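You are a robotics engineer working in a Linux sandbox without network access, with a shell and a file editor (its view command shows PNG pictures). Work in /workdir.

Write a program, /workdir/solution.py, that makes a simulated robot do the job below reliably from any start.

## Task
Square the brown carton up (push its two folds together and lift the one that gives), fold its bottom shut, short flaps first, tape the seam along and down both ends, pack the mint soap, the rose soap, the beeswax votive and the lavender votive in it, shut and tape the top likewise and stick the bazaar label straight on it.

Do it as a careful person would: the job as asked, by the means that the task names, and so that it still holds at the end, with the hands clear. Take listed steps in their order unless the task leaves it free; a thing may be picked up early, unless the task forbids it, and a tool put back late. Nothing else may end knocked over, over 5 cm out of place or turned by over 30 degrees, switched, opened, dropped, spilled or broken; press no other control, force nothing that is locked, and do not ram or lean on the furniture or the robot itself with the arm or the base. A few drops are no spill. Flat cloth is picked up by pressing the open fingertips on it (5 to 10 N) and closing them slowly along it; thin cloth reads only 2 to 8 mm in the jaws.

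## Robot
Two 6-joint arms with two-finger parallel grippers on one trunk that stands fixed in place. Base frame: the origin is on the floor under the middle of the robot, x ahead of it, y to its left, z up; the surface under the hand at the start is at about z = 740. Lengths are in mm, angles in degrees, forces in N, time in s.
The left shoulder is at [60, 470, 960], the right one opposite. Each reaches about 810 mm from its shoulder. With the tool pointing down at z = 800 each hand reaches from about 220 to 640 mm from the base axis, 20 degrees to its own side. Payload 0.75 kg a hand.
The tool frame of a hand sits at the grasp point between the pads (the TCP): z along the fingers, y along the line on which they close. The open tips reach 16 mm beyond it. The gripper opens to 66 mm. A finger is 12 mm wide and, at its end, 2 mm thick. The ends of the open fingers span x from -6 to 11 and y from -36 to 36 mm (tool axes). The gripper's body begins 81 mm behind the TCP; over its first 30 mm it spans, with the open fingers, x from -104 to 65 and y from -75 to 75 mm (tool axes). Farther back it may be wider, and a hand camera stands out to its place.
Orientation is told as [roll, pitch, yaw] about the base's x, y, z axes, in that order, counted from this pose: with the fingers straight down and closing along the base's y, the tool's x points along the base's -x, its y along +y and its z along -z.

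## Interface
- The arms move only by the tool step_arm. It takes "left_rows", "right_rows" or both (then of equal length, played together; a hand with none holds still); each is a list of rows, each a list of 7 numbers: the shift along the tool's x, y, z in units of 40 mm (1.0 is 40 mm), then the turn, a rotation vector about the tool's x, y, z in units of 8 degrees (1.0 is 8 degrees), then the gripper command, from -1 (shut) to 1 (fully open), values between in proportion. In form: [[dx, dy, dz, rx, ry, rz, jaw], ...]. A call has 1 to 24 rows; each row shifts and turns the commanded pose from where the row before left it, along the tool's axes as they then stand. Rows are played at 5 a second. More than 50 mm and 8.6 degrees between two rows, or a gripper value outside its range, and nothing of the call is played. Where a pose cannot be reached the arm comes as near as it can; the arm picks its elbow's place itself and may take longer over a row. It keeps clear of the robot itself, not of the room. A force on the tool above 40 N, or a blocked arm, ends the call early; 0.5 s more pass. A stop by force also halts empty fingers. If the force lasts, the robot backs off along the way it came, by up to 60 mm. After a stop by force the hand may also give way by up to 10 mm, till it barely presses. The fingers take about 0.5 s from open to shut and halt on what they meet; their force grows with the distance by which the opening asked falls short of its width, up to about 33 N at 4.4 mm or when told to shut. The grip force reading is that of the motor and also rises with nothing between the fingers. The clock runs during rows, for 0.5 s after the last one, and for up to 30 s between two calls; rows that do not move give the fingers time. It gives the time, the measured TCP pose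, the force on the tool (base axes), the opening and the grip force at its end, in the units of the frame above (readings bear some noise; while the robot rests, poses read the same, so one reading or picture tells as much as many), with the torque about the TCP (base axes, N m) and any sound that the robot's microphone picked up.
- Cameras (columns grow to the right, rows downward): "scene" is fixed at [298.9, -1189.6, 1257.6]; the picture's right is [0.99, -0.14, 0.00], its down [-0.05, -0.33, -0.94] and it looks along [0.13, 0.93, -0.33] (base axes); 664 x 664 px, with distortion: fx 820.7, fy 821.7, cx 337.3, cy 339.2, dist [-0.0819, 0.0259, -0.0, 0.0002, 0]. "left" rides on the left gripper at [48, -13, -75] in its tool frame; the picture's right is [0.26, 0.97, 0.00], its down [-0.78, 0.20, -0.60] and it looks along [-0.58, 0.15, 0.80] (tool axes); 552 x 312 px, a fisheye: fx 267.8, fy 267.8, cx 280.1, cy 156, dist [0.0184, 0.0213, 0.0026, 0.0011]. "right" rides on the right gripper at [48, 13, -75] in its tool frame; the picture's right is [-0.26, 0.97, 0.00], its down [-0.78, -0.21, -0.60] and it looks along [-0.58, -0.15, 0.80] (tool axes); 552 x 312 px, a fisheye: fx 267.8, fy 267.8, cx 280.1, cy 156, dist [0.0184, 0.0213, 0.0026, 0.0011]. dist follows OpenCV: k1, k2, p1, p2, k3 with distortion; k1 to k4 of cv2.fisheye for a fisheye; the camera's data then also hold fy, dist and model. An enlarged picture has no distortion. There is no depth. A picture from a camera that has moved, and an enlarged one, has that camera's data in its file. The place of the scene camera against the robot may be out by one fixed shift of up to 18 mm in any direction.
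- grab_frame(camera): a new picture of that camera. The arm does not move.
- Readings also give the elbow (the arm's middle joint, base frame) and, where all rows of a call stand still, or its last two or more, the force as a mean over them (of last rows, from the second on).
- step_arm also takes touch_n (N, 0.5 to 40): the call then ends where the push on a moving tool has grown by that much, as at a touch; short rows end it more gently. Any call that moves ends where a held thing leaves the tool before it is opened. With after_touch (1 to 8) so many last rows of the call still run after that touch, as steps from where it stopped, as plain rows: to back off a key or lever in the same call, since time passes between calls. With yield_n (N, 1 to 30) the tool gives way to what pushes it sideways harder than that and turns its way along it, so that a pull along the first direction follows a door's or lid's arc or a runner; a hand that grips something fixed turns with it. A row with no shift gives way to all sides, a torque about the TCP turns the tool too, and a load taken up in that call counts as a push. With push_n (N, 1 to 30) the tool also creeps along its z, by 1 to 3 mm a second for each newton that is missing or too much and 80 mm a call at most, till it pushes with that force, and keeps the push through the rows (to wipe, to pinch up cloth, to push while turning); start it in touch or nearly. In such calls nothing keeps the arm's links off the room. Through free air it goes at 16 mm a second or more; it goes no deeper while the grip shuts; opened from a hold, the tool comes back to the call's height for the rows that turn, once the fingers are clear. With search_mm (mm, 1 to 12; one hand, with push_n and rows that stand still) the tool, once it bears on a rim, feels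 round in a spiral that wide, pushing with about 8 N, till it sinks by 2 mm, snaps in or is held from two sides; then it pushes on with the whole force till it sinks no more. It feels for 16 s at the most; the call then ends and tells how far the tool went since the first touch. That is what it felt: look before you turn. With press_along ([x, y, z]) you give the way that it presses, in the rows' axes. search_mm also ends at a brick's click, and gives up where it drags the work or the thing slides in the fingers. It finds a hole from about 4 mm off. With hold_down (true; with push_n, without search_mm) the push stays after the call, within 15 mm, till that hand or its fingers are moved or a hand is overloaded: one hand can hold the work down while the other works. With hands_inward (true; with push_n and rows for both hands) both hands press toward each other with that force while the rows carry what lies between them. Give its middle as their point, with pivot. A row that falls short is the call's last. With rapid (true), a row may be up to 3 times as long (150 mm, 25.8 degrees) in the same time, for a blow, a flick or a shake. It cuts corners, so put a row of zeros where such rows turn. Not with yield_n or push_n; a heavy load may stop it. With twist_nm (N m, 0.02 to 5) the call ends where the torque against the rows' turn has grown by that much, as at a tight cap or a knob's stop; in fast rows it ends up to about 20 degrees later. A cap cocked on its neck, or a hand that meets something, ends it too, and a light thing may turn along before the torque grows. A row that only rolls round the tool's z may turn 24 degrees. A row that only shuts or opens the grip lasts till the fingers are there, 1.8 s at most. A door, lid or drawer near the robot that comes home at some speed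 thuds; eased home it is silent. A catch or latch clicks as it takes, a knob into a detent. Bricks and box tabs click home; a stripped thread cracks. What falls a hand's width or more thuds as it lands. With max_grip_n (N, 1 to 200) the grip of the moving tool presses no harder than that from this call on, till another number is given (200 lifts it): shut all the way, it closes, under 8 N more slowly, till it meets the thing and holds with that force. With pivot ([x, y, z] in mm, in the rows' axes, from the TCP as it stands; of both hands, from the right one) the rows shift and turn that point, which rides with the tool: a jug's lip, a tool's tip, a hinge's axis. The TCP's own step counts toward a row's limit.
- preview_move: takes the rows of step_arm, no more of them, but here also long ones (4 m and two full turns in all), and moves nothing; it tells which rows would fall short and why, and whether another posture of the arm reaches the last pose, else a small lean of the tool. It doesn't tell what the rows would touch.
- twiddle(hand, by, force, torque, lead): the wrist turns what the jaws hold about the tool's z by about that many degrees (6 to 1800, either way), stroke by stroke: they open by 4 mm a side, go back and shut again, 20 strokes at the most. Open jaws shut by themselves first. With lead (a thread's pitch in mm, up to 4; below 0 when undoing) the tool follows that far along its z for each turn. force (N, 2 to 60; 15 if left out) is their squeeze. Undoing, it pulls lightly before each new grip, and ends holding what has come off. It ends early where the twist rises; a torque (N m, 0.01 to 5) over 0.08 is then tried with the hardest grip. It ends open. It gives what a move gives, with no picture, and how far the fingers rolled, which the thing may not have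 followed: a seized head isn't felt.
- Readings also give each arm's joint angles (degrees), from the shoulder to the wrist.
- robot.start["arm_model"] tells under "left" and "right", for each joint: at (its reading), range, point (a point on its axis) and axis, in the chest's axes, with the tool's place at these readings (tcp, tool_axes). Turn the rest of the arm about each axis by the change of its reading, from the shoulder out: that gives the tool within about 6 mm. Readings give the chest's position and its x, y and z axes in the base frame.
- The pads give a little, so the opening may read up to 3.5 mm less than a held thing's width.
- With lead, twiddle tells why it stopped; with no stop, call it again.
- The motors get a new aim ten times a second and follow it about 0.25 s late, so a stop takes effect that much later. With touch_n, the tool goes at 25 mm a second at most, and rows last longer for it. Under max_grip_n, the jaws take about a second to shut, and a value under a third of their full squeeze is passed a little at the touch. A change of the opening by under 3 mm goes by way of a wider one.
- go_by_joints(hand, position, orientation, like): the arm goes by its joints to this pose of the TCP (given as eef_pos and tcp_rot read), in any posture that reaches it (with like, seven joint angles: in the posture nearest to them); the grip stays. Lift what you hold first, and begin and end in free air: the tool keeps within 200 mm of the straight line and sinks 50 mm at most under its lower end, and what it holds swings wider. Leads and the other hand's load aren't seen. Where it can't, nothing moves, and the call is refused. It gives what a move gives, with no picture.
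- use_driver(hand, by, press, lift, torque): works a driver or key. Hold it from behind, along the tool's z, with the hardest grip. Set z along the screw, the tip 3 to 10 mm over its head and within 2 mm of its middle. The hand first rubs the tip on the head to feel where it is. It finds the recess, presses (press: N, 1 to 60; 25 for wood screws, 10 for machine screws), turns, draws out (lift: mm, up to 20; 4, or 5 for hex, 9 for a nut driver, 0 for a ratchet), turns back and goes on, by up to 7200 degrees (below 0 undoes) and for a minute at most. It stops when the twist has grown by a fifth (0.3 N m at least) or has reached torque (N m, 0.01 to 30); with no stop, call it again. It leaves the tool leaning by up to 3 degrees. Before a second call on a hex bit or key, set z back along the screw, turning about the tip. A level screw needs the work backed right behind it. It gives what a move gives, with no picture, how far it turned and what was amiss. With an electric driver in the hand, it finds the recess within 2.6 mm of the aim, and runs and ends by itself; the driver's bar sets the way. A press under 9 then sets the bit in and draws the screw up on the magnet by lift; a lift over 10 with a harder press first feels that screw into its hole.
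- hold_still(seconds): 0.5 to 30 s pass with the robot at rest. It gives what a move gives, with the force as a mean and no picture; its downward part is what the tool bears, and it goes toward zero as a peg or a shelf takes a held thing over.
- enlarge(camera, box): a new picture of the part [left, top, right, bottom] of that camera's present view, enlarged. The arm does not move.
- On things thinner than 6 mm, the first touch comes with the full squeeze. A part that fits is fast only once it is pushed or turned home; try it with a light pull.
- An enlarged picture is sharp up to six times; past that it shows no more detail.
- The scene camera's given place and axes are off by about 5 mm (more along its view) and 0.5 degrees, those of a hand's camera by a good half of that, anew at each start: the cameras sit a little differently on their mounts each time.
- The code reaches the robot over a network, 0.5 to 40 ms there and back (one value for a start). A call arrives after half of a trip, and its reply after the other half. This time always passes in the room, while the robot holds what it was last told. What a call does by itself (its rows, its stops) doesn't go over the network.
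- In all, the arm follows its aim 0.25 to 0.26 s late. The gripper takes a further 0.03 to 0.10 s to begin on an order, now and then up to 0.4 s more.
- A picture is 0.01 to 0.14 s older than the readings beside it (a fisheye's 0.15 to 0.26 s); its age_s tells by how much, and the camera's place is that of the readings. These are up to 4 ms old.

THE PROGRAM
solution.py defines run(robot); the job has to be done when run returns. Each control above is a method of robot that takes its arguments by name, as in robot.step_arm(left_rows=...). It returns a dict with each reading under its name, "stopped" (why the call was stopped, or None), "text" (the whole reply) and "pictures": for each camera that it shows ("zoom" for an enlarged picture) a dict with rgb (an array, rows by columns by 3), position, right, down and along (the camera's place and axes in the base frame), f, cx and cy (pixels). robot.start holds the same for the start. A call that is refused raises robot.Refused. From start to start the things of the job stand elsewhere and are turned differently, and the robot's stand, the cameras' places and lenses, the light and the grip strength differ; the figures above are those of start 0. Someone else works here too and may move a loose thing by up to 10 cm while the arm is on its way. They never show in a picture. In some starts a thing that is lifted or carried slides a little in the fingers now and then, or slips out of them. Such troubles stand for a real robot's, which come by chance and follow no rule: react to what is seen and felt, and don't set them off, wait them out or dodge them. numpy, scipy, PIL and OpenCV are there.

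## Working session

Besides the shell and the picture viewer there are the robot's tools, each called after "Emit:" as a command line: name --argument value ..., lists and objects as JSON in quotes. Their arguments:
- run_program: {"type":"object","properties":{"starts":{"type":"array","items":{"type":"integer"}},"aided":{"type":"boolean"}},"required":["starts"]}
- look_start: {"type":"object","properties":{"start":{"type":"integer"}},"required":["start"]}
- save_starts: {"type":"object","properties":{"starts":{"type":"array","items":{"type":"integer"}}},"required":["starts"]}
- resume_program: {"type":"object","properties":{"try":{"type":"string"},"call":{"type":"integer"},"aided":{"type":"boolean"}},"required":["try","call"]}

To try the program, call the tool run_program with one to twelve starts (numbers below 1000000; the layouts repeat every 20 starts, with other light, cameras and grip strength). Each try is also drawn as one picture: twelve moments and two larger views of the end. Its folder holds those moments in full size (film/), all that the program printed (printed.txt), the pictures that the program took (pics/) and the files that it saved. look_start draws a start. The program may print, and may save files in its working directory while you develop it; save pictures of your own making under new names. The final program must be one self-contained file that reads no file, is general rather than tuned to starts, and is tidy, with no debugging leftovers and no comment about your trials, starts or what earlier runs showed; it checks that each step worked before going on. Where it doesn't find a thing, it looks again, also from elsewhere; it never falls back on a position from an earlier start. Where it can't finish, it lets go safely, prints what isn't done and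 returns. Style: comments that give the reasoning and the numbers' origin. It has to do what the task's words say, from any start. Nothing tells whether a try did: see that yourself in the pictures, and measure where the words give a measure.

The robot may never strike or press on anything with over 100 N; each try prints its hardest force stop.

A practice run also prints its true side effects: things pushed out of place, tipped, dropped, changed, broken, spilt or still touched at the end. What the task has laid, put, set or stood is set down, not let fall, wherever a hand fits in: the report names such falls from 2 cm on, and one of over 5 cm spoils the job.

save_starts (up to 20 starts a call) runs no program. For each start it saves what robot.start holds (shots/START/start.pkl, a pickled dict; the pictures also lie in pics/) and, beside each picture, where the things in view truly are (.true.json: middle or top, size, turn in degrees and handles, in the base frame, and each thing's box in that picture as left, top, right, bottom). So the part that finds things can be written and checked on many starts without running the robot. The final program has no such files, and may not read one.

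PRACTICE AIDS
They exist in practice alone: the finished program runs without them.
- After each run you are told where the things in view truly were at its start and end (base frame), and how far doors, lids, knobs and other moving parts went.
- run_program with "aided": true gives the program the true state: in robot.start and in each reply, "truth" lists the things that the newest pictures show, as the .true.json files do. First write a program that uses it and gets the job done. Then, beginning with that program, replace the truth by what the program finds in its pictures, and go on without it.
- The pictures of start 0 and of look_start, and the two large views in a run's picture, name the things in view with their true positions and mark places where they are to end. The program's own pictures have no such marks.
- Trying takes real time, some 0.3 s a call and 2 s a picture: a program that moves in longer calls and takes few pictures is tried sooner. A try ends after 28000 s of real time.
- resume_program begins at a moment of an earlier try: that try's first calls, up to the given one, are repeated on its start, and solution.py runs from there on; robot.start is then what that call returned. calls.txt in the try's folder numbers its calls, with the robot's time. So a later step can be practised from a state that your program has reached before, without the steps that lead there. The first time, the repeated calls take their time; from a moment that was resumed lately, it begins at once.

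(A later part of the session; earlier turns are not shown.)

View /tmp/end102.png

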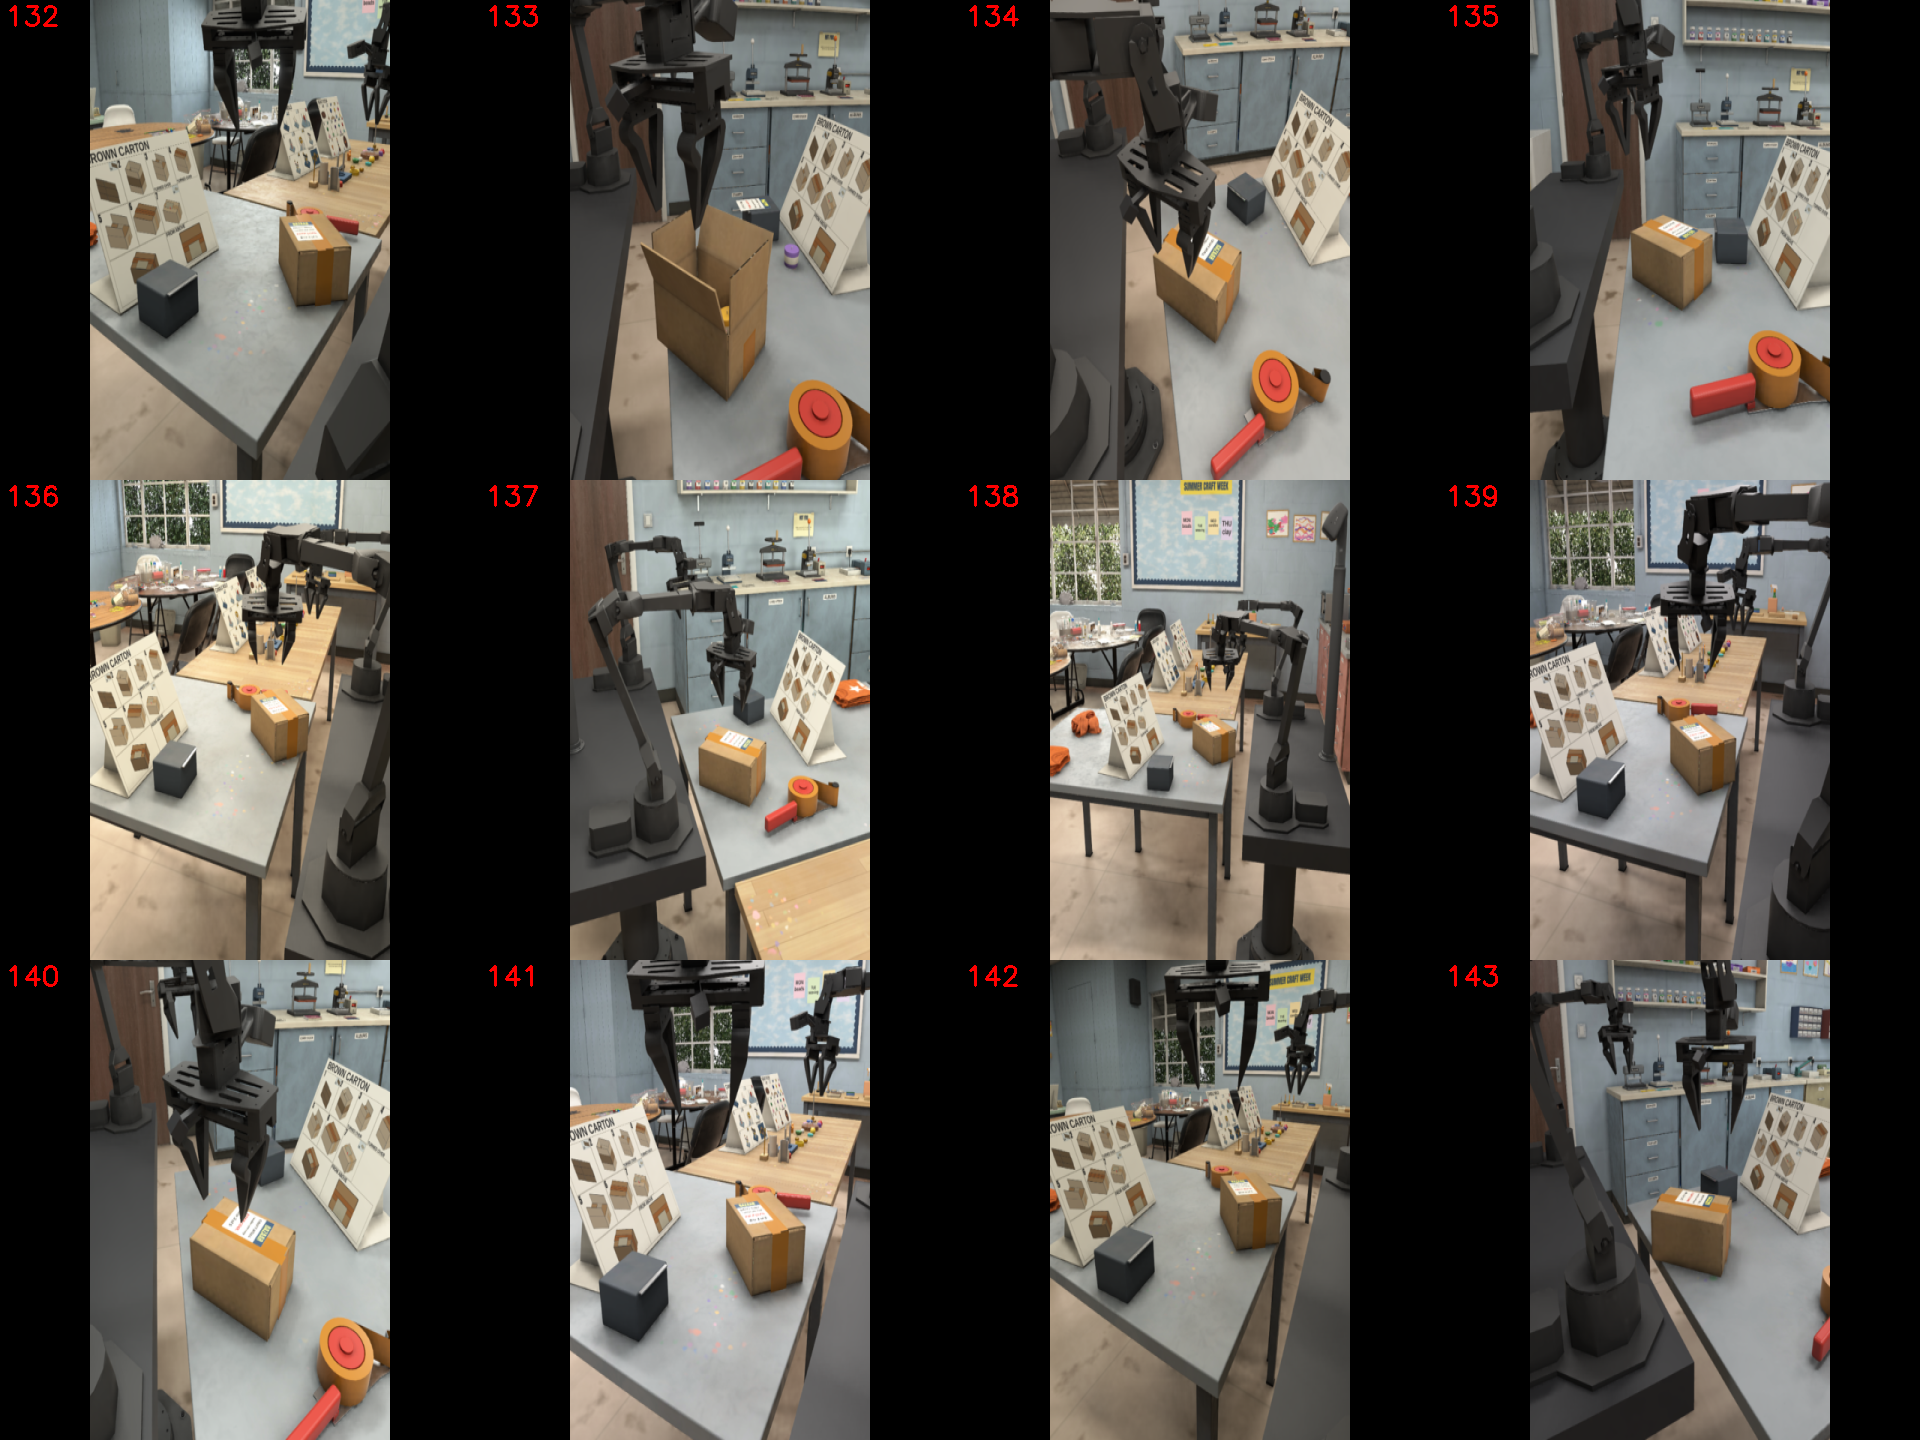

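View /workdir/runs/102_start133/film.png

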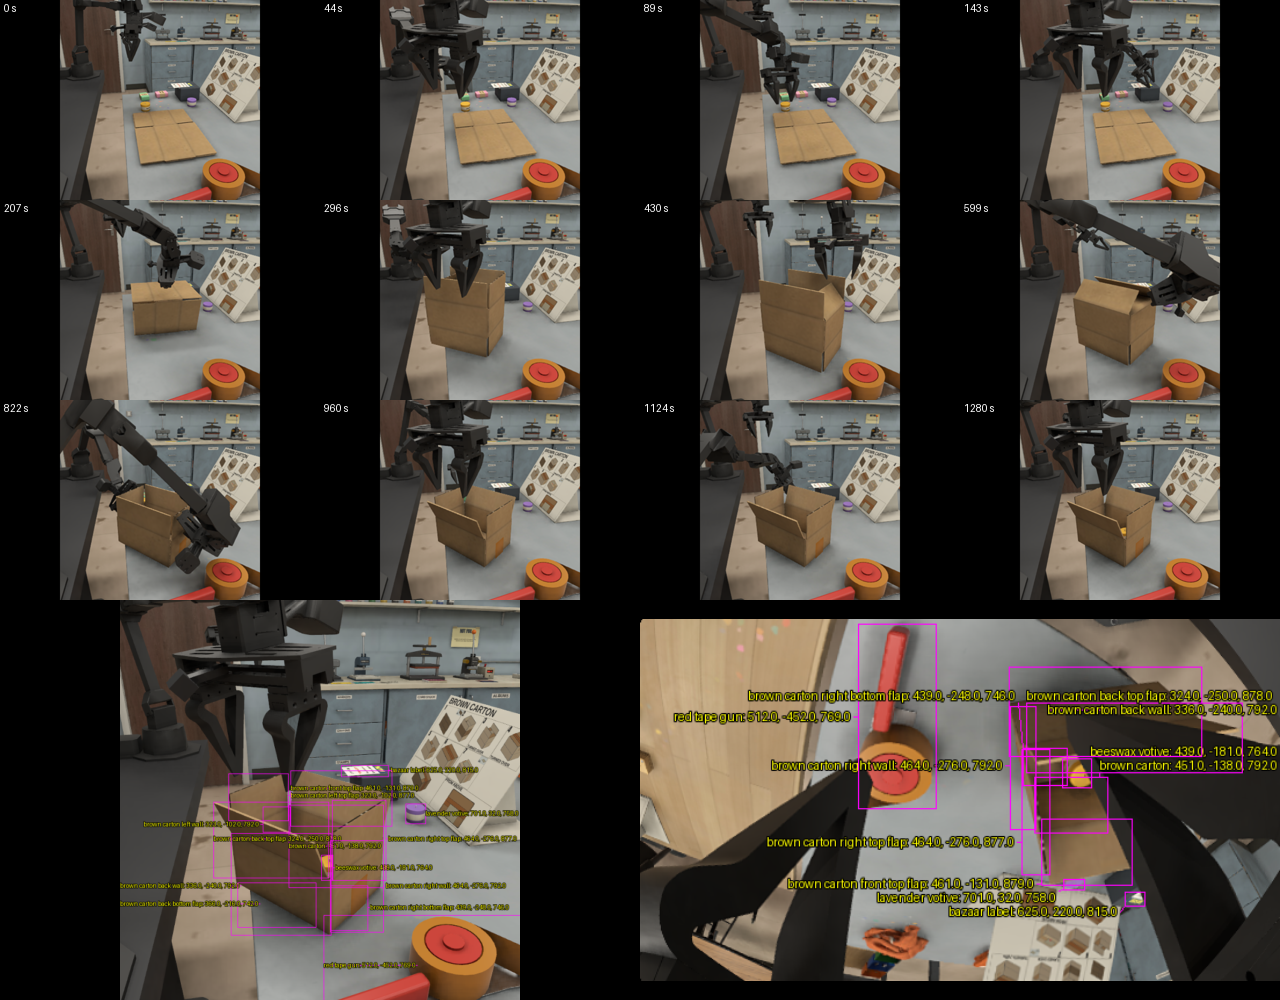

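```bash
cd /workdir; cat fin/01kin.py fin/02room.py; cat /tmp/w8.py; cat /tmp/st.py
```

```text
"""Makes up the brown carton, packs it, tapes it and labels it.

The hand cameras first measure the arms' own errors against the flat carton. From then on every step is
planned from a fresh look, done, and checked by sight, sound or feel before the next one begins.
Lengths are in mm, angles in degrees, forces in N.
"""
import copy
import math
import re
from collections import namedtuple
from contextlib import suppress
from itertools import product

import cv2
import numpy as np
from scipy.spatial.transform import Rotation


class Trouble(Exception):
    """A step that cannot go on; the message tells what was seen or felt."""


# ---------------------------------------------------------------- geometry

X, Y, Z = np.eye(3)
NIL = np.zeros(3)
DOWN = np.diag([-1.0, 1.0, -1.0])      # the tool's axes at roll = pitch = yaw = 0
SIDE = {"left": 1.0, "right": -1.0}


def vec(*values):
    return np.array(values, float)


def norm(v):
    return np.linalg.norm(v, axis=-1)


def unit(v):
    return v / norm(v)


def sind(deg):
    return math.sin(math.radians(deg))


def cosd(deg):
    return math.cos(math.radians(deg))


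def wrap(deg, period=360.0):
    return (deg + period / 2) % period - period / 2


def heading(deg):
    return vec(cosd(deg), sind(deg), 0)


def azimuth(v):
    return np.degrees(np.arctan2(v[..., 1], v[..., 0]))


def level(p, z):
    return vec(p[0], p[1], z)


def from_rotvec(v):
    return cv2.Rodrigues(np.radians(v))[0]


def rotvec(R):
    return np.degrees(Rotation.from_matrix(R).as_rotvec() if np.trace(R) < 0 else cv2.Rodrigues(R)[0].ravel())


def turn(axis, deg):
    """The rotation about a unit axis; a stack of them for an array of angles."""
    if np.isscalar(deg):
        return from_rotvec(axis * deg)
    x, y, z = axis
    K, a = np.array([[0, -z, y], [z, 0, -x], [-y, x, 0]]), np.radians(deg)[..., None, None]
    return np.eye(3) + np.sin(a) * K + (1 - np.cos(a)) * (K @ K)


def aim(az, lean, roll=0.0):
    """Tool axes with the fingers leaning from straight down toward azimuth az, then rolled.

    Unrolled, the jaws close level, with the small camera below and the big bracket on top.
    """
    return turn(Z, az) @ turn(Y, -lean) @ DOWN @ turn(Z, roll)


def tcp(tip, R):
    """The tool's place when the middle of the fingertips is at tip."""
    return tip - R[:, 2] * 16


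# ---------------------------------------------------------------- the arms' kinematics

# Link lengths and joint ranges as arm_model gives them; only the elbow ends sooner, where the wrist meets the shoulder.
UPPER, UPPER_BEND, FORE, HAND = math.hypot(60, 300), math.degrees(math.atan2(60, 300)), 300.0, 199.8
Q_LOW, Q_HIGH = vec(-175, -104, 2, -175, -105, -175), vec(175, 70, 166, 175, 126, 175)
FLANGE = turn(Y, -90) @ DOWN


def shoulder(hand):
    return vec(60, 470 * SIDE[hand], 960)


def chain(hand, q):
    """The elbow, the wrist, the six joint axes and the tool's axes, for one posture or a stack of them."""
    s, (q1, q2, q3, q4, q5, q6) = -SIDE[hand], np.transpose(q)
    R1 = turn(Z, s * q1)
    elbow = shoulder(hand) + R1 @ turn(Y, q2) @ vec(60, 0, 300)
    R3 = R1 @ turn(Y, q2 + q3 - 90)
    R5 = R3 @ turn(X, s * q4) @ turn(Y, q5)
    axes = s * R1 @ Z, R1 @ Y, R1 @ Y, s * R3 @ X, R5 @ Y, s * R5 @ X
    return elbow, elbow + R3 @ X * FORE, axes, R5 @ turn(X, s * q6) @ FLANGE


def tool_pose(hand, q):
    _, wrist, _, R = chain(hand, q)
    return wrist + R @ Z * HAND, R


def postures(hand, p, R):
    """Joint angles (elbow up) for both ways of the wrist, for one pose or a stack; NaN out of reach."""
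    s = -SIDE[hand]
    w = p - R @ Z * HAND - shoulder(hand)
    d = norm(w)
    d = np.where((60 < d) & (d < UPPER + FORE), d, np.nan)
    rise = np.degrees(np.arcsin(w @ Z / d))
    at_shoulder = np.degrees(np.arccos((UPPER ** 2 + d * d - FORE ** 2) / (2 * UPPER * d)))
    at_elbow = np.degrees(np.arccos((UPPER ** 2 + FORE ** 2 - d * d) / (2 * UPPER * FORE)))
    q1, q2, q3 = azimuth(w), 90 - rise - at_shoulder - UPPER_BEND, 180 - at_elbow + UPPER_BEND
    M = turn(Y, np.asarray(90 - q2 - q3)) @ turn(Z, -q1) @ R @ FLANGE.T
    q5 = np.degrees(np.arccos(np.clip(M[..., 0, 0], -1, 1)))
    q4, q6 = np.degrees([np.arctan2(M[..., 1, 0], -M[..., 2, 0]), np.arctan2(M[..., 0, 1], M[..., 0, 2])])
    return np.array([np.transpose([s * q1, q2, q3, s * q4, q5, s * q6]),
                     np.transpose([s * q1, q2, q3, s * wrap(q4 + 180), -q5, s * wrap(q6 + 180)])])


def nearest_posture(hand, p, R, like):
    found = [q for q in postures(hand, p, R) if np.all(q > Q_LOW + 1) and np.all(q < Q_HIGH - 1)]
    return min(found, key=lambda q: np.abs(q - like).sum(), default=None)


def follow(hand, way):
    """(strain, postures) of the easier way of the wrist along straight legs; strain is inf if neither does."""
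    places, axes = [way[0].p[None]], [way[0].R[None]]
    for a, b in zip(way, way[1:]):
        v = rotvec(a.R.T @ b.R)
        t = np.linspace(0, 1, math.ceil(max(norm(b.p - a.p) / 25, norm(v) / 8, 0.1)) + 1)[1:]
        places.append(a.p + (b.p - a.p) * t[:, None])
        axes.append(a.R @ turn(v / max(norm(v), 1e-9), norm(v) * t))
    best = (math.inf, None)
    for qs in postures(hand, np.concatenate(places), np.concatenate(axes)):
        if np.all((qs > Q_LOW + 6) & (qs < Q_HIGH - 6)) and np.all(np.abs(np.diff(qs, axis=0)) < 40):
            # A stretched elbow and a straight wrist are where the arm follows worst.
            strain = max((45 - qs[:, 2].min()) / 15, (28 - np.abs(qs[:, 4]).min()) / 15, 0.2 * (qs[0, 4] < 0))
            best = min(best, (strain, qs), key=lambda found: found[0])
    return best


# ---------------------------------------------------------------- keeping clear of things

Box = namedtuple("Box", "p R half round", defaults=(False,))      # a round one is a cylinder about its z
TABLE_Z = 740.0


def block(centre, yaw, size, is_round=False):
    return Box(vec(*centre), turn(Z, yaw), vec(*size) / 2, is_round)


def moved(boxes, p, R):
    return [box._replace(p=p + R @ box.p, R=R @ box.R) for box in boxes]


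def box_gaps(box, points):
    d = np.abs((points - box.p) @ box.R)
    if box.round:
        d = np.stack([norm(d[..., :2]), 0 * d[..., 0], d[..., 2]], -1)
    d = d - box.half
    return norm(np.maximum(d, 0)) + np.minimum(d.max(-1), 0)


def hand_balls(hand, jaw):
    """Balls (x, y, z, radius) in the tool's frame that cover the hand, as measured on enlarged pictures."""
    balls = [(48, -13 * SIDE[hand], -75, 18), (-55, 0, -128, 20), (-92, 9, -114, 21), (-92, -9, -114, 21),
             (0, 0, -130, 35), (0, 0, -165, 33), (0, 0, -200, 38)]
    for s in (-1, 1):
        y = jaw / 2
        balls += [(2, s * (y + 1), 10, 6), (2, s * (y + 4), -6, 11), (0, s * (y + 5), -72, 16)]
        for x in (-1, 1):
            balls += [(7 * x, s * (y + 10), -28, 12), (16 * x, s * (y + 13), -52, 14),
                      (18 * x, s * 20, -96, 18), (12 * x, s * 58, -96, 18)]
    return np.array(balls, float)


def arm_balls(hand, qs, carried):
    """Centres and radii of the balls round a forearm, its hand and what that carries, for a stack of postures."""
    elbow, wrist, _, R = chain(hand, np.atleast_2d(qs))
    on_hand = (wrist + R @ Z * HAND)[:, None] + carried[:, :3] @ R.transpose(0, 2, 1)
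    on_arm = elbow[:, None] + (wrist - elbow)[:, None] * np.arange(7)[:, None] / 7
    return np.concatenate([on_hand, on_arm], 1), np.concatenate([carried[:, 3], np.full(7, 36.0)])


class Room(dict):
    """The things to keep clear of, as lists of boxes by name."""

    def __init__(self):
        # The robot's own stand ends 172 ahead of its middle and is 833 high; the arms refuse to come within 10 of it.
        super().__init__(table=[block((600, 0, TABLE_Z - 200), 0, (2000, 3000, 400))],
                         stand=[block((-128, 0, 633), 0, (620, 1400, 420))])

    def gaps(self, hand, qs, carried, other=None, skip=()):
        """The least gap to each thing (and to the other arm's balls), for each posture."""
        points, radii = arm_balls(hand, qs, carried)
        found = {name: np.min([(box_gaps(box, points) - radii).min(1) for box in boxes], 0)
                 for name, boxes in self.items() if not name.startswith(tuple(skip))}
        if other is not None:
            found["other arm"] = (norm(points[:, :, None] - other[0]) - radii[:, None] - other[1]).min((1, 2))
        return found

    def route(self, hand, start, goal, carried, other, margin=28.0):
        """Postures to pass through from start to goal with that margin, which dwindles only near the ends."""
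        weight = vec(1, 1, 0.8, 0.3, 0.45, 0.25)      # about how far each joint moves the hand
        ends = np.array([start, goal])
        at_ends = np.array(list(self.gaps(hand, ends, carried, other).values()))
        end_points = arm_balls(hand, ends, carried)[0]

        def free(qs):
            gaps = np.array(list(self.gaps(hand, qs, carried, other).values()))
            away = norm(arm_balls(hand, qs, carried)[0][:, None] - end_points).max(-1)
            return np.all(gaps >= np.minimum(margin, (at_ends[:, None] - 3 + 0.15 * away).min(-1)), axis=0)

        def length(*qs):
            return sum(norm((b - a) * weight) for a, b in zip(qs, qs[1:]))

        def joined(a, b):
            return free(np.linspace(a, b, int(length(a, b) / 1.5) + 2)).all()

        if joined(start, goal):
            return [goal]
        rng = np.random.default_rng(0)
        for spread in (10, 20, 35):
            vias = start + (goal - start) * rng.uniform(-0.1, 1.1, (300, 1)).clip(0, 1)
            vias = np.clip(vias + rng.normal(0, spread, (300, 6)), Q_LOW + 8, Q_HIGH - 8)
            vias = vias[vias[:, 2] > 30]
            firsts, lasts = [], []
            for q in sorted(vias[free(vias)], key=lambda via: length(start, via, goal))[:80]:
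                reached, leads_on = joined(start, q), joined(q, goal)
                if reached and leads_on:
                    return [q, goal]
                firsts += [q] * int(reached)
                lasts += [q] * int(leads_on)
            for a, b in sorted(product(firsts, lasts), key=lambda pair: length(start, *pair, goal))[:80]:
                if joined(a, b):
                    return [a, b, goal]
        return None
from st import *
s=state('100_start1023',844); home=s.gun_place; print(home)
grep=[]
class Got(Exception): pass
def begin(plan,what): raise Got(plan)
s.begin=begin
for h in SIDE: s.arms[h].push=NIL
for xy in ((590,-583),(707,-581),(760,-480),(450,-480),(560,-700)):
    out=[]
    for yaw in (-150,-100,-60,-20,10,40,72,110,160):
        s.note('tape gun',vec(*xy,yaw))
        p=s.choose("right", [(gun_way(s.places['tape gun']), 0)], 50, ("tape gun",))
        if p and p.gap>=-10: out.append(f'ok({p.gap:.0f},{p.worth:.0f})'); continue
        try: s.drag_gun(home)
        except Got as e:
            p=e.args[0]; out.append('NONE' if p is None else f'd{norm(rotvec(p.way[1].R.T@p.way[2].R)):.0f}({p.gap:.0f},{p.worth:.0f})')
    print(xy,*out)
import sys; sys.path.insert(0,'/workdir')
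from flib import *
import base64,zlib
def state(run,n,views=True):
    """Job with the state of checkpoint <= n"""
    n0,ck=max((int(os.path.basename(p).split('_')[1]),p) for p in glob.glob(f'/workdir/runs/{run}/ck_*') if int(os.path.basename(p).split('_')[1])<=n)
    return load(open(ck).read(),next(r for i,nm,k,r in list(records(run))[n0-1::-1] if 'left_eef_pos' in r))
def load(text,start):
    class Rb: pass
    Rb.start=start; s=Job(Rb)
    def full(kind,v):
        if kind=='Carton': c=Carton.__new__(Carton); c.__dict__.update(v); return c
        return globals()[kind](*v) if kind else v
    d,room,arms=pickle.loads(zlib.decompress(base64.b64decode(text)))
    s.__dict__.update({k:full(*v) for k,v in d.items()}); s.room.clear(); s.room.update({n:[full(*x) for x in bs] for n,bs in room.items()})
    for h,a in s.arms.items(): a.__dict__.update({k:full(*v) for k,v in arms[h].items()}); a.read(start)
    return s
```

```bash
cd /workdir; cat fin/06find.py fin/11pack.py fin/13job.py
```

```text
# ---------------------------------------------------------------- finding things

# Looks at the table as (x, y, azimuth, lean, roll). Each arm's set turns every joint widely, to show its error.
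SURVEY = {"left": [(470, 60, -100, 75, 180), (440, -100, -60, 30, 90), (470, 60, -80, 45, -90),
                   (450, -300, -80, 45, -90), (470, 60, 0, 60, 180), (470, 60, 60, 30, 90)],
          "right": [(450, -300, 60, 75, 180), (450, -300, 120, 15, 0), (470, 60, 140, 45, 90),
                    (440, -100, 80, 45, 90), (450, -300, 0, 45, 180), (450, -300, -100, 30, -90)]}
PARK = {"left": Row(vec(320, 240, 1090), aim(-70, 22)), "right": Row(vec(310, -450, 1050), aim(40, 8))}
# Where to look for a thing that is not where it was.
SWEEP = [("left", 420, 100), ("right", 450, -200), ("right", 520, -500), ("left", 580, 100), ("right", 600, -150)]


def camera_axis(hand):
    return vec(-0.58, 0.15 * SIDE[hand], 0.8)


def looking(hand, target, R, distance):
    """The pose in which a hand's camera has the target in the middle of its picture."""
    return Row(target - R @ (vec(48, -13 * SIDE[hand], -75) + camera_axis(hand) * distance), R, OPEN)


def sound(found):
    """Whether a fit may be trusted: a right one has 55 to 100 % of its outline on edges, a wrong one under 35."""
    return found.share > 0.45 and found.count >= 12


class Finder(Body):
    """Knows where the loose things and the carton are, and keeps the room up to date with them."""

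    def __init__(self, robot):
        super().__init__(robot)
        self.places, self.carton, self.edges = {}, None, None
        # The leaflet stands beyond the things, 700 or more ahead, and leans back by over 20 degrees.
        self.room["leaflet"] = moved([block((200, 0, 200), 0, (400, 600, 500))], vec(695, 0, TABLE_Z), turn(Y, 20))

    @property
    def spot(self):
        """Where both hands reach all round the carton, and far enough on the table to press on it."""
        return vec(max(400, self.edges[0] + 85), -195, 0)

    def parked(self, hand):
        return norm(self.arms[hand].p - PARK[hand].p) < 1

    def park(self, *hands):
        for hand in hands:
            if not self.parked(hand) and not self.arms[hand].busy:
                self.go(hand, PARK[hand])
                if self.arms[hand].jaw < OPEN:      # shut fingers fill half of the camera's picture
                    self.move(hand, Row(jaw=OPEN))

    def note(self, name, place):
        self.places[name] = place
        self.room[name] = at_place(KINDS[name].solid, place)

    def forget(self, name):
        del self.places[name], self.room[name]

    def note_carton(self, carton):
        self.carton = carton
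        for k, (wall, flap, far_flap) in enumerate(carton.sides()):
            self.room[f"carton wall {k}"], self.room[f"carton flap {k}"] = [wall, far_flap], [flap]

    def survey(self):
        """Looks over the table from many postures, which finds the things and the arms' errors together."""
        self.room["unknown"] = [block((600, 0, 780), 0, (800, 1400, 80))]
        views = [self.look(hand) for hand in SIDE]
        self.park(*SIDE)
        for hand, looks in SURVEY.items():
            self.casts[hand] = colour_cast(self.look(hand))
            views.append(self.look(hand))
            for x, y, *way in looks:
                self.go(hand, looking(hand, vec(x, y, TABLE_Z), aim(*way), 350))
                views.append(self.look(hand))
            self.park(hand)
        errors = {hand: arm.errors for hand, arm in self.arms.items()}
        # The big and the brightly coloured things show even in the blurred maps of the raw readings.
        for names, reaches in ((["flat carton", *GOODS], (36, 24, 16, 10)), (KINDS, (10, 6, 4, 3))):
            places, errors, share = calibrate(views, {name: seek(views, name)[1] for name in names}, errors, reaches)
            views = [view.corrected(errors[view.hand]) for view in views]
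        if share < 0.6:
            raise Trouble("the pictures of the table do not agree with each other")
        for hand, arm in self.arms.items():
            arm.correct(errors[hand])
            arm.restart(*arm.sent)
        self.edges = table_edges(views)
        for name, place in places.items():
            self.note(name, place)
        for name in places:
            self.find(name, views)
        del self.room["unknown"]

    def look_at(self, hand, target, distance=330.0, toward=None, slant=0.0):
        """A new view of a point, about slant from straight down and, if given, toward an azimuth."""
        options = []
        for az, lean, roll in product(range(-180, 180, 20), (0, 20, 40, 60), (0, 90, -90, 180)):
            R = aim(az, lean, roll)
            sight = R @ camera_axis(hand)
            wanted = aim(azimuth(sight) if toward is None else toward, slant)[:, 2]
            options.append(([looking(hand, target, R, distance)], -norm(sight - wanted) * 40))
        plan = self.choose(hand, options, OPEN, enough=30, other=self.other(hand))
        if plan is None:
            raise Trouble(f"the {hand} hand cannot look at {np.round(target)}")
        self.go(hand, plan.way[0], plan.qs[0])
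        return self.look(hand)

    def refit(self, name, views):
        """Seeks a thing in these views: where it was, then near there, then anywhere."""
        walls = self.carton.boxes() if self.carton else []
        was = self.places[name]

        def model(place):
            return seen_parts(views, {**self.places, name: place}, [name], walls)

        def fitted(guess):
            return fit(model, guess, (20, 20, 15), (16, 10, 6, 4, 3))

        for near in (False, was, None):
            found = fitted(was if near is False else seek(views, name, near)[1])
            for shift in (49, -49) * is_soap(name):      # its two ends are that far apart, and one may pass for the other
                other = found.x + heading(found.x[2] + 90) * shift
                if colour_shown(model(other)) > colour_shown(model(found.x)) + 1:
                    found = fitted(other)
            if sound(found) and max(found.doubt[:2]) < 3:
                self.note(name, found.x)
                return True
        return False

    def sweep(self, name):
        """One view after another in which a thing may show, beginning with where it was."""
        was = self.places[name]
        for hand, x, y in [("left" if was[1] > 0 else "right", *was[:2])] + SWEEP:
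            hand = "right" if self.left.busy else hand
            self.park(*set(SIDE) - {hand})
            yield self.look_at(hand, vec(x, y, TABLE_Z))

    def find(self, name, views=()):
        """Finds a thing anew, in those views if it shows there, else by looking about. Tells how far it has moved."""
        was = self.places[name]
        if not (views and self.refit(name, views) or any(self.refit(name, [view]) for view in self.sweep(name))):
            raise Trouble(f"the {name} is not to be seen")
        change = self.places[name] - was
        return norm(change[:2]) + abs(wrap(change[2], KINDS[name].period or 1))

    def fit_kind(self, name, kind, views, near):
        """The fit of a thing near a point, if it lies as that kind does."""
        others = [box for other in self.places if other != name for box in self.room[other]]
        others += self.carton.boxes() if self.carton else []

        def model(place):
            return [(view, colour, at_place(boxes, place), at_place(screens, place) + others)
                    for view in views for colour, boxes, screens in kind.parts]

        return fit(model, search(views, kind.parts, range(0, 360, 10), near)[1:], (20, 20, 15), (16, 10, 6, 4, 3))

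    def see_fallen(self, name):
        """(kind, place) of a thing that may have landed on its edge, which only views from several sides tell."""
        kinds = [KINDS[name], *(tipped(KINDS[name], side) for side in KINDS[name].sides)]
        for view in self.sweep(name):
            score, *near, _ = max(search([view], kind.parts, range(0, 360, 20)) for kind in kinds)
            if score > 0.2:
                views = [view] + [self.look_at(view.hand, level(near, TABLE_Z), 300, az, 30) for az in (0, -90 * SIDE[view.hand])]
                fits = [(kind, self.fit_kind(name, kind, views, near)) for kind in kinds]
                kind, found = max(fits, key=lambda pair: pair[1].share)
                if sound(found):
                    return kind, found.x
        raise Trouble(f"the {name} is not to be seen")

    def fit_carton(self, views, make, guesses, spread):
        """The best fit of make(*numbers) to the views from the guesses, and from places round the first if need be."""
        screens = [box for name in self.places for box in self.room[name]]

        def model(x):
            c = make(*x)
            tape = [block(c.top + Z * 3, c.yaw, (LONG, 30, 1))] * c.shut      # it may hide the seam
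            return [(view, colour, c.boxes(), screens + tape) for view in views for colour in ("card", "shade")]

        def fitted(guess):
            # The outer outline pulls the place in from afar; the inner edges are too many for that.
            rough = fit(lambda x: model(x)[::2], guess, np.r_[spread[:3], vec(*spread[3:]) / 2], (36, 24, 16)).x
            return fit(model, np.r_[rough[:3], guess[3:]], spread, (16, 12, 8, 6, 4, 3), rough)

        found = [fitted(guess) for guess in guesses]
        for distance, az in product((45, 90), range(0, 360, 60)):
            if max(each.share for each in found) < 0.68:
                found.append(fitted(np.r_[guesses[0][:2] + heading(az)[:2] * distance, guesses[0][2:]]))
        best = max(found, key=lambda each: each.share).x
        found += [fitted(np.r_[best[:3], guess[3:]]) for guess, each in zip(guesses, found) if norm(each.x[:3] - best[:3]) > 4]
        # A flap seen edge on fits the outlines at a wrong fold too; the faces' brightness tells the two apart.
        centre = make(*best).top
        return max(found, key=lambda each: each.share - 3.5 * sum(mottle(view, make(*each.x).boxes(), centre) for view in views))

    def see_tube(self, make, guesses, spread, looks):
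        """Takes one look after another till the carton fits; tells whether it does.

        A look is (hand, toward, slant), or just (hand,) for one from where that hand is.
        """
        views = [self.look("left")] if self.parked("left") else []
        for (hand, *way), least in zip(looks, (0.68, 0.63, 0.56)):      # a share that stays low is a matter of the light
            views.append(self.look_at(hand, self.carton.p + Z * 40, 340, *way) if way else self.look(hand))
            found = self.fit_carton(views[-2:], make, guesses, spread)
            if found.share > least and found.count > 60 and max(found.doubt[:2]) < 2:
                self.note_carton(make(*found.x))
                return True
        return False

    def see_carton(self, *changes, looks=(("right", 40, 25), ("right", 80, 45), ("right", 0, 35))):
        """Finds the standing carton anew. Each change, as {side: fold}, is one way that its flaps may stand now."""
        c = self.carton
        guesses = [np.r_[c.p[:2], c.yaw % 360, c.skew, [change.get(k, c.folds[k]) for k in range(8)]]
                   for change in changes or [{}]]
        sway = 0.1 if c.folds[5] > 45 else 5      # it sways on its long far flaps while they are open
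        if not self.see_tube(Carton.standing, guesses, (20, 20, 8, 5, 15, 15, 15, 15, 0.1, sway, 0.1, sway), looks):
            raise Trouble("the carton is not seen standing")
        return self.carton


# ---------------------------------------------------------------- packing

FLARE = -18.0          # the gripper's bracket needs the long flaps to lean out by this much
# Places (along, across) from the carton's middle. They leave a finger's room between the goods,
# and keep them clear of the short flaps as those are creased.
SLOTS = {"mint soap": (35, 30), "rose soap": (-35, -30), "beeswax votive": (-25, 43), "lavender votive": (25, -43)}


def spreading(c, k, along, R, jaw, r):
    """The fingertips' way to bend a long flap outward, r from its crease, which resists with up to 450 N mm."""
    way = [tip_row(c.by_hinge(k, 22, up, along), R, jaw, NIL) for up in (110, r)]
    for fold, moment in (0, 0), (-8, 200), (-20, 290), (-35, 380), (-50, 450), (-50, 450), (-32, 150), (-15, 0):
        fold = min(fold, c.folds[k] - moment / 16)      # a flap that is bent already is a spring of 16 N mm a degree
        normal = c.out(k) * cosd(fold) + Z * sind(fold)
        way.append(tip_row(c.on_flap(k, fold, r, along) - normal * 5, R, jaw, normal * moment / r))
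    return way + [tip_row(c.by_hinge(k, 8, up, along), R, jaw, NIL) for up in (60, 110)]


class Packer(Taper):
    """Spreads the upright carton's long flaps and fills it."""

    def pull_apart(self):
        """Both hands bend the long flaps outward against each other."""
        c, pairs = self.carton, []
        self.park(*SIDE)
        for along in (25, 45, 65):
            # The left fingertip pulls between the two right ones, so that the light carton cannot spin away.
            options = [(spreading(c, 1, -along, aim(c.yaw + 90, lean, roll), OPEN, 60), 0)
                       for lean, roll in product((-7, 0, 10), (0, 180))]
            right = self.choose("right", options, OPEN, ("carton flap 1",), 15)
            if right:
                points, radii = arm_balls("right", right.qs[3], self.right.balls(OPEN))
                axes = [aim(*way) for way in product(range(0, 360, 20), (10, 25, 40, 50), (0, 90, -90, 180))]
                options = [(spreading(c, 3, along, R, SHUT, 50), -along / 10) for R in axes if R[:, 2] @ c.out(3) > -0.12]
                left = self.choose("left", options, SHUT, ("carton flap 3",), 15, (points[0], radii))
                pairs += [(left, right)] * bool(left)
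        self.in_step(pairs, "spread the long flaps")
        self.park("left")

    def spread(self):
        """Bends the long flaps outward. The left arm is too soft for that, so the far one is finished by its edge."""
        for k in (1, 1, 1, 3, 3, 3):
            if self.carton.folds[k] > FLARE:
                self.centre()
                if k == 1:
                    self.pull_apart()
                else:
                    self.bend("right", k, -56)
                self.see_carton({k: -25}, {k: -10}, {1: -25, 3: -25})
        if max(self.carton.folds[[1, 3]]) > FLARE + 6:
            raise Trouble("the long flaps do not stay spread")
        self.centre()

    def packing_plan(self, name, grip):
        """The right hand's way into the carton, pointing across it and a little toward the nearest corner."""
        c, (along, across), options = self.carton, SLOTS[name], []
        spot = c.p + c.out(0) * along + c.out(3) * across
        for yaw in (6, 12, 18, 26) if is_soap(name) else (5, 15, 25, 35):
            place = vec(*spot[:2], c.yaw - 90 * np.sign(across) + yaw * np.sign(along * across) - grip.turn)
            options.append(([holding(name, place, grip, 180), holding(name, place, grip, FLOOR)], -yaw / 10, place))
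        plan = self.choose("right", [option[:2] for option in options], 57, ("table",), bare=True)
        return plan, plan and next(place for way, _, place in options if way is plan.way)

    def see_packed(self, name, place):
        """Tells whether a good shows in the carton near that place."""
        for toward in (None, self.carton.yaw, self.carton.yaw - 90):
            view = self.look("right") if toward is None else self.look_at("right", level(place, TABLE_Z), 330, toward, 12)
            found = fit(lambda x: seen_parts([view], {**self.places, name: np.r_[x, FLOOR]}, [name], self.carton.boxes()),
                        place, (15, 15, 15), (16, 10, 6, 4, 3))
            if sound(found):
                self.note(name, np.r_[found.x, FLOOR])
                return True
        return False

    def pack(self, name):
        no_use = [block(self.carton.p, self.carton.yaw, (LONG + 30, WIDE + 70, 1))]
        for _ in range(7):
            if len(self.places[name]) > 3:      # it stands on the carton's floor
                self.see_carton()
                return
            plan, grip = self.grip_plan("right", name, PACKING_LEANS)
            if plan is None:
                no_use.append(block(self.places[name], 0, (1, 1, 1)))
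                self.clear_away(name, no_use, True)
            elif self.take(name, plan, grip):
                plan, place = self.packing_plan(name, grip)
                self.put(name, plan)
                self.note(name, place)
                if not self.see_packed(name, place):
                    self.recover(name)
        raise Trouble(f"the {name} could not be packed")


# ---------------------------------------------------------------- the job

class Job(Labeller):
    def steps(self):
        """The job's steps in their order. Each begins from what is seen, and so may be begun again."""
        return [("look the table over", self.survey),
                ("square the carton", self.square),
                ("stand it on end", self.stand_up),
                ("fold the bottom's short flaps", self.fold_short_flaps),
                ("shut and tape the bottom", self.seal),
                ("turn the carton over", self.turn_over),
                ("spread the top's long flaps", self.spread),
                *((f"pack the {name}", lambda name=name: self.pack(name)) for name in SLOTS),
                ("fold the top's short flaps", self.fold_short_flaps),
                ("shut and tape the top", self.seal),
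                ("lay the label on", self.lay_label),
                ("press the label down", self.press_label),
                ("tidy up", self.tidy)]

    def turn_over(self):
        for _ in range(3):
            if self.carton.folds[5] > 45:
                return
            self.centre()
            self.carry(True)
        raise Trouble("the carton is not turned over")

    def tidy(self):
        """Draws the hands back, after putting the gun back if it has slipped from the fingers."""
        off = self.places["tape gun"] - self.gun_place
        if norm(off[:2]) > 35 or abs(wrap(off[2])) > 20:
            self.take_gun()
            self.put_gun()
        self.park(*SIDE)

    def let_go(self):
        """Lifts the hands off what they touch, sets down what they hold, and draws them back."""
        for hand, arm in reversed(self.arms.items()):      # the gun's tape tears while the left hand still presses
            if not self.parked(hand):
                arm.restart(*arm.neutral())
                rise = np.clip(TABLE_Z + 330 - arm.p[2], 0, 110)
                with suppress(Trouble):      # a stretched arm gets only part of the way
                    for _ in range(4):
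                        self.move(hand, Row(arm.p + Z * rise / 4))
        if self.held:
            self.put_aside()
        elif self.gun_place is not None and "tape gun" not in self.places:
            self.put_gun()
        self.park(*SIDE)

    def look_again(self):
        """Finds the carton and the loose things as a mishap has left them."""
        if self.carton and self.carton.stands:
            self.see_carton({}, {1: 46, 3: 46})
        for name, place in list(self.places.items()):
            if len(place) == 3 and "unknown" not in self.room:
                with suppress(Trouble):      # a thing that is missing matters only to the steps that need it
                    (self.recover if name == self.last_gripped else self.find)(name)

    def attempt(self, step):
        """Does a step, and after a mishap begins it again, three times at the most."""
        for mishaps in range(4):
            try:
                if mishaps:
                    self.let_go()
                    self.look_again()
                return step()
            except Trouble:
                if mishaps == 3:
                    raise


def run(robot):
    job = Job(robot)
    steps = job.steps()
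    try:
        while steps:
            job.attempt(steps[0][1])
            steps.pop(0)
    except Trouble as trouble:
        print(f"Stopped, because {trouble}. Not done: {'; '.join(what for what, _ in steps)}.")
        try:
            job.let_go()
        except Trouble as trouble:
            print(f"The hands stay where they are, because {trouble}.")
    else:
        print("The carton is packed, taped and labelled" + "".join(f", but {flaw}" for flaw in job.flaws) + ".")
```

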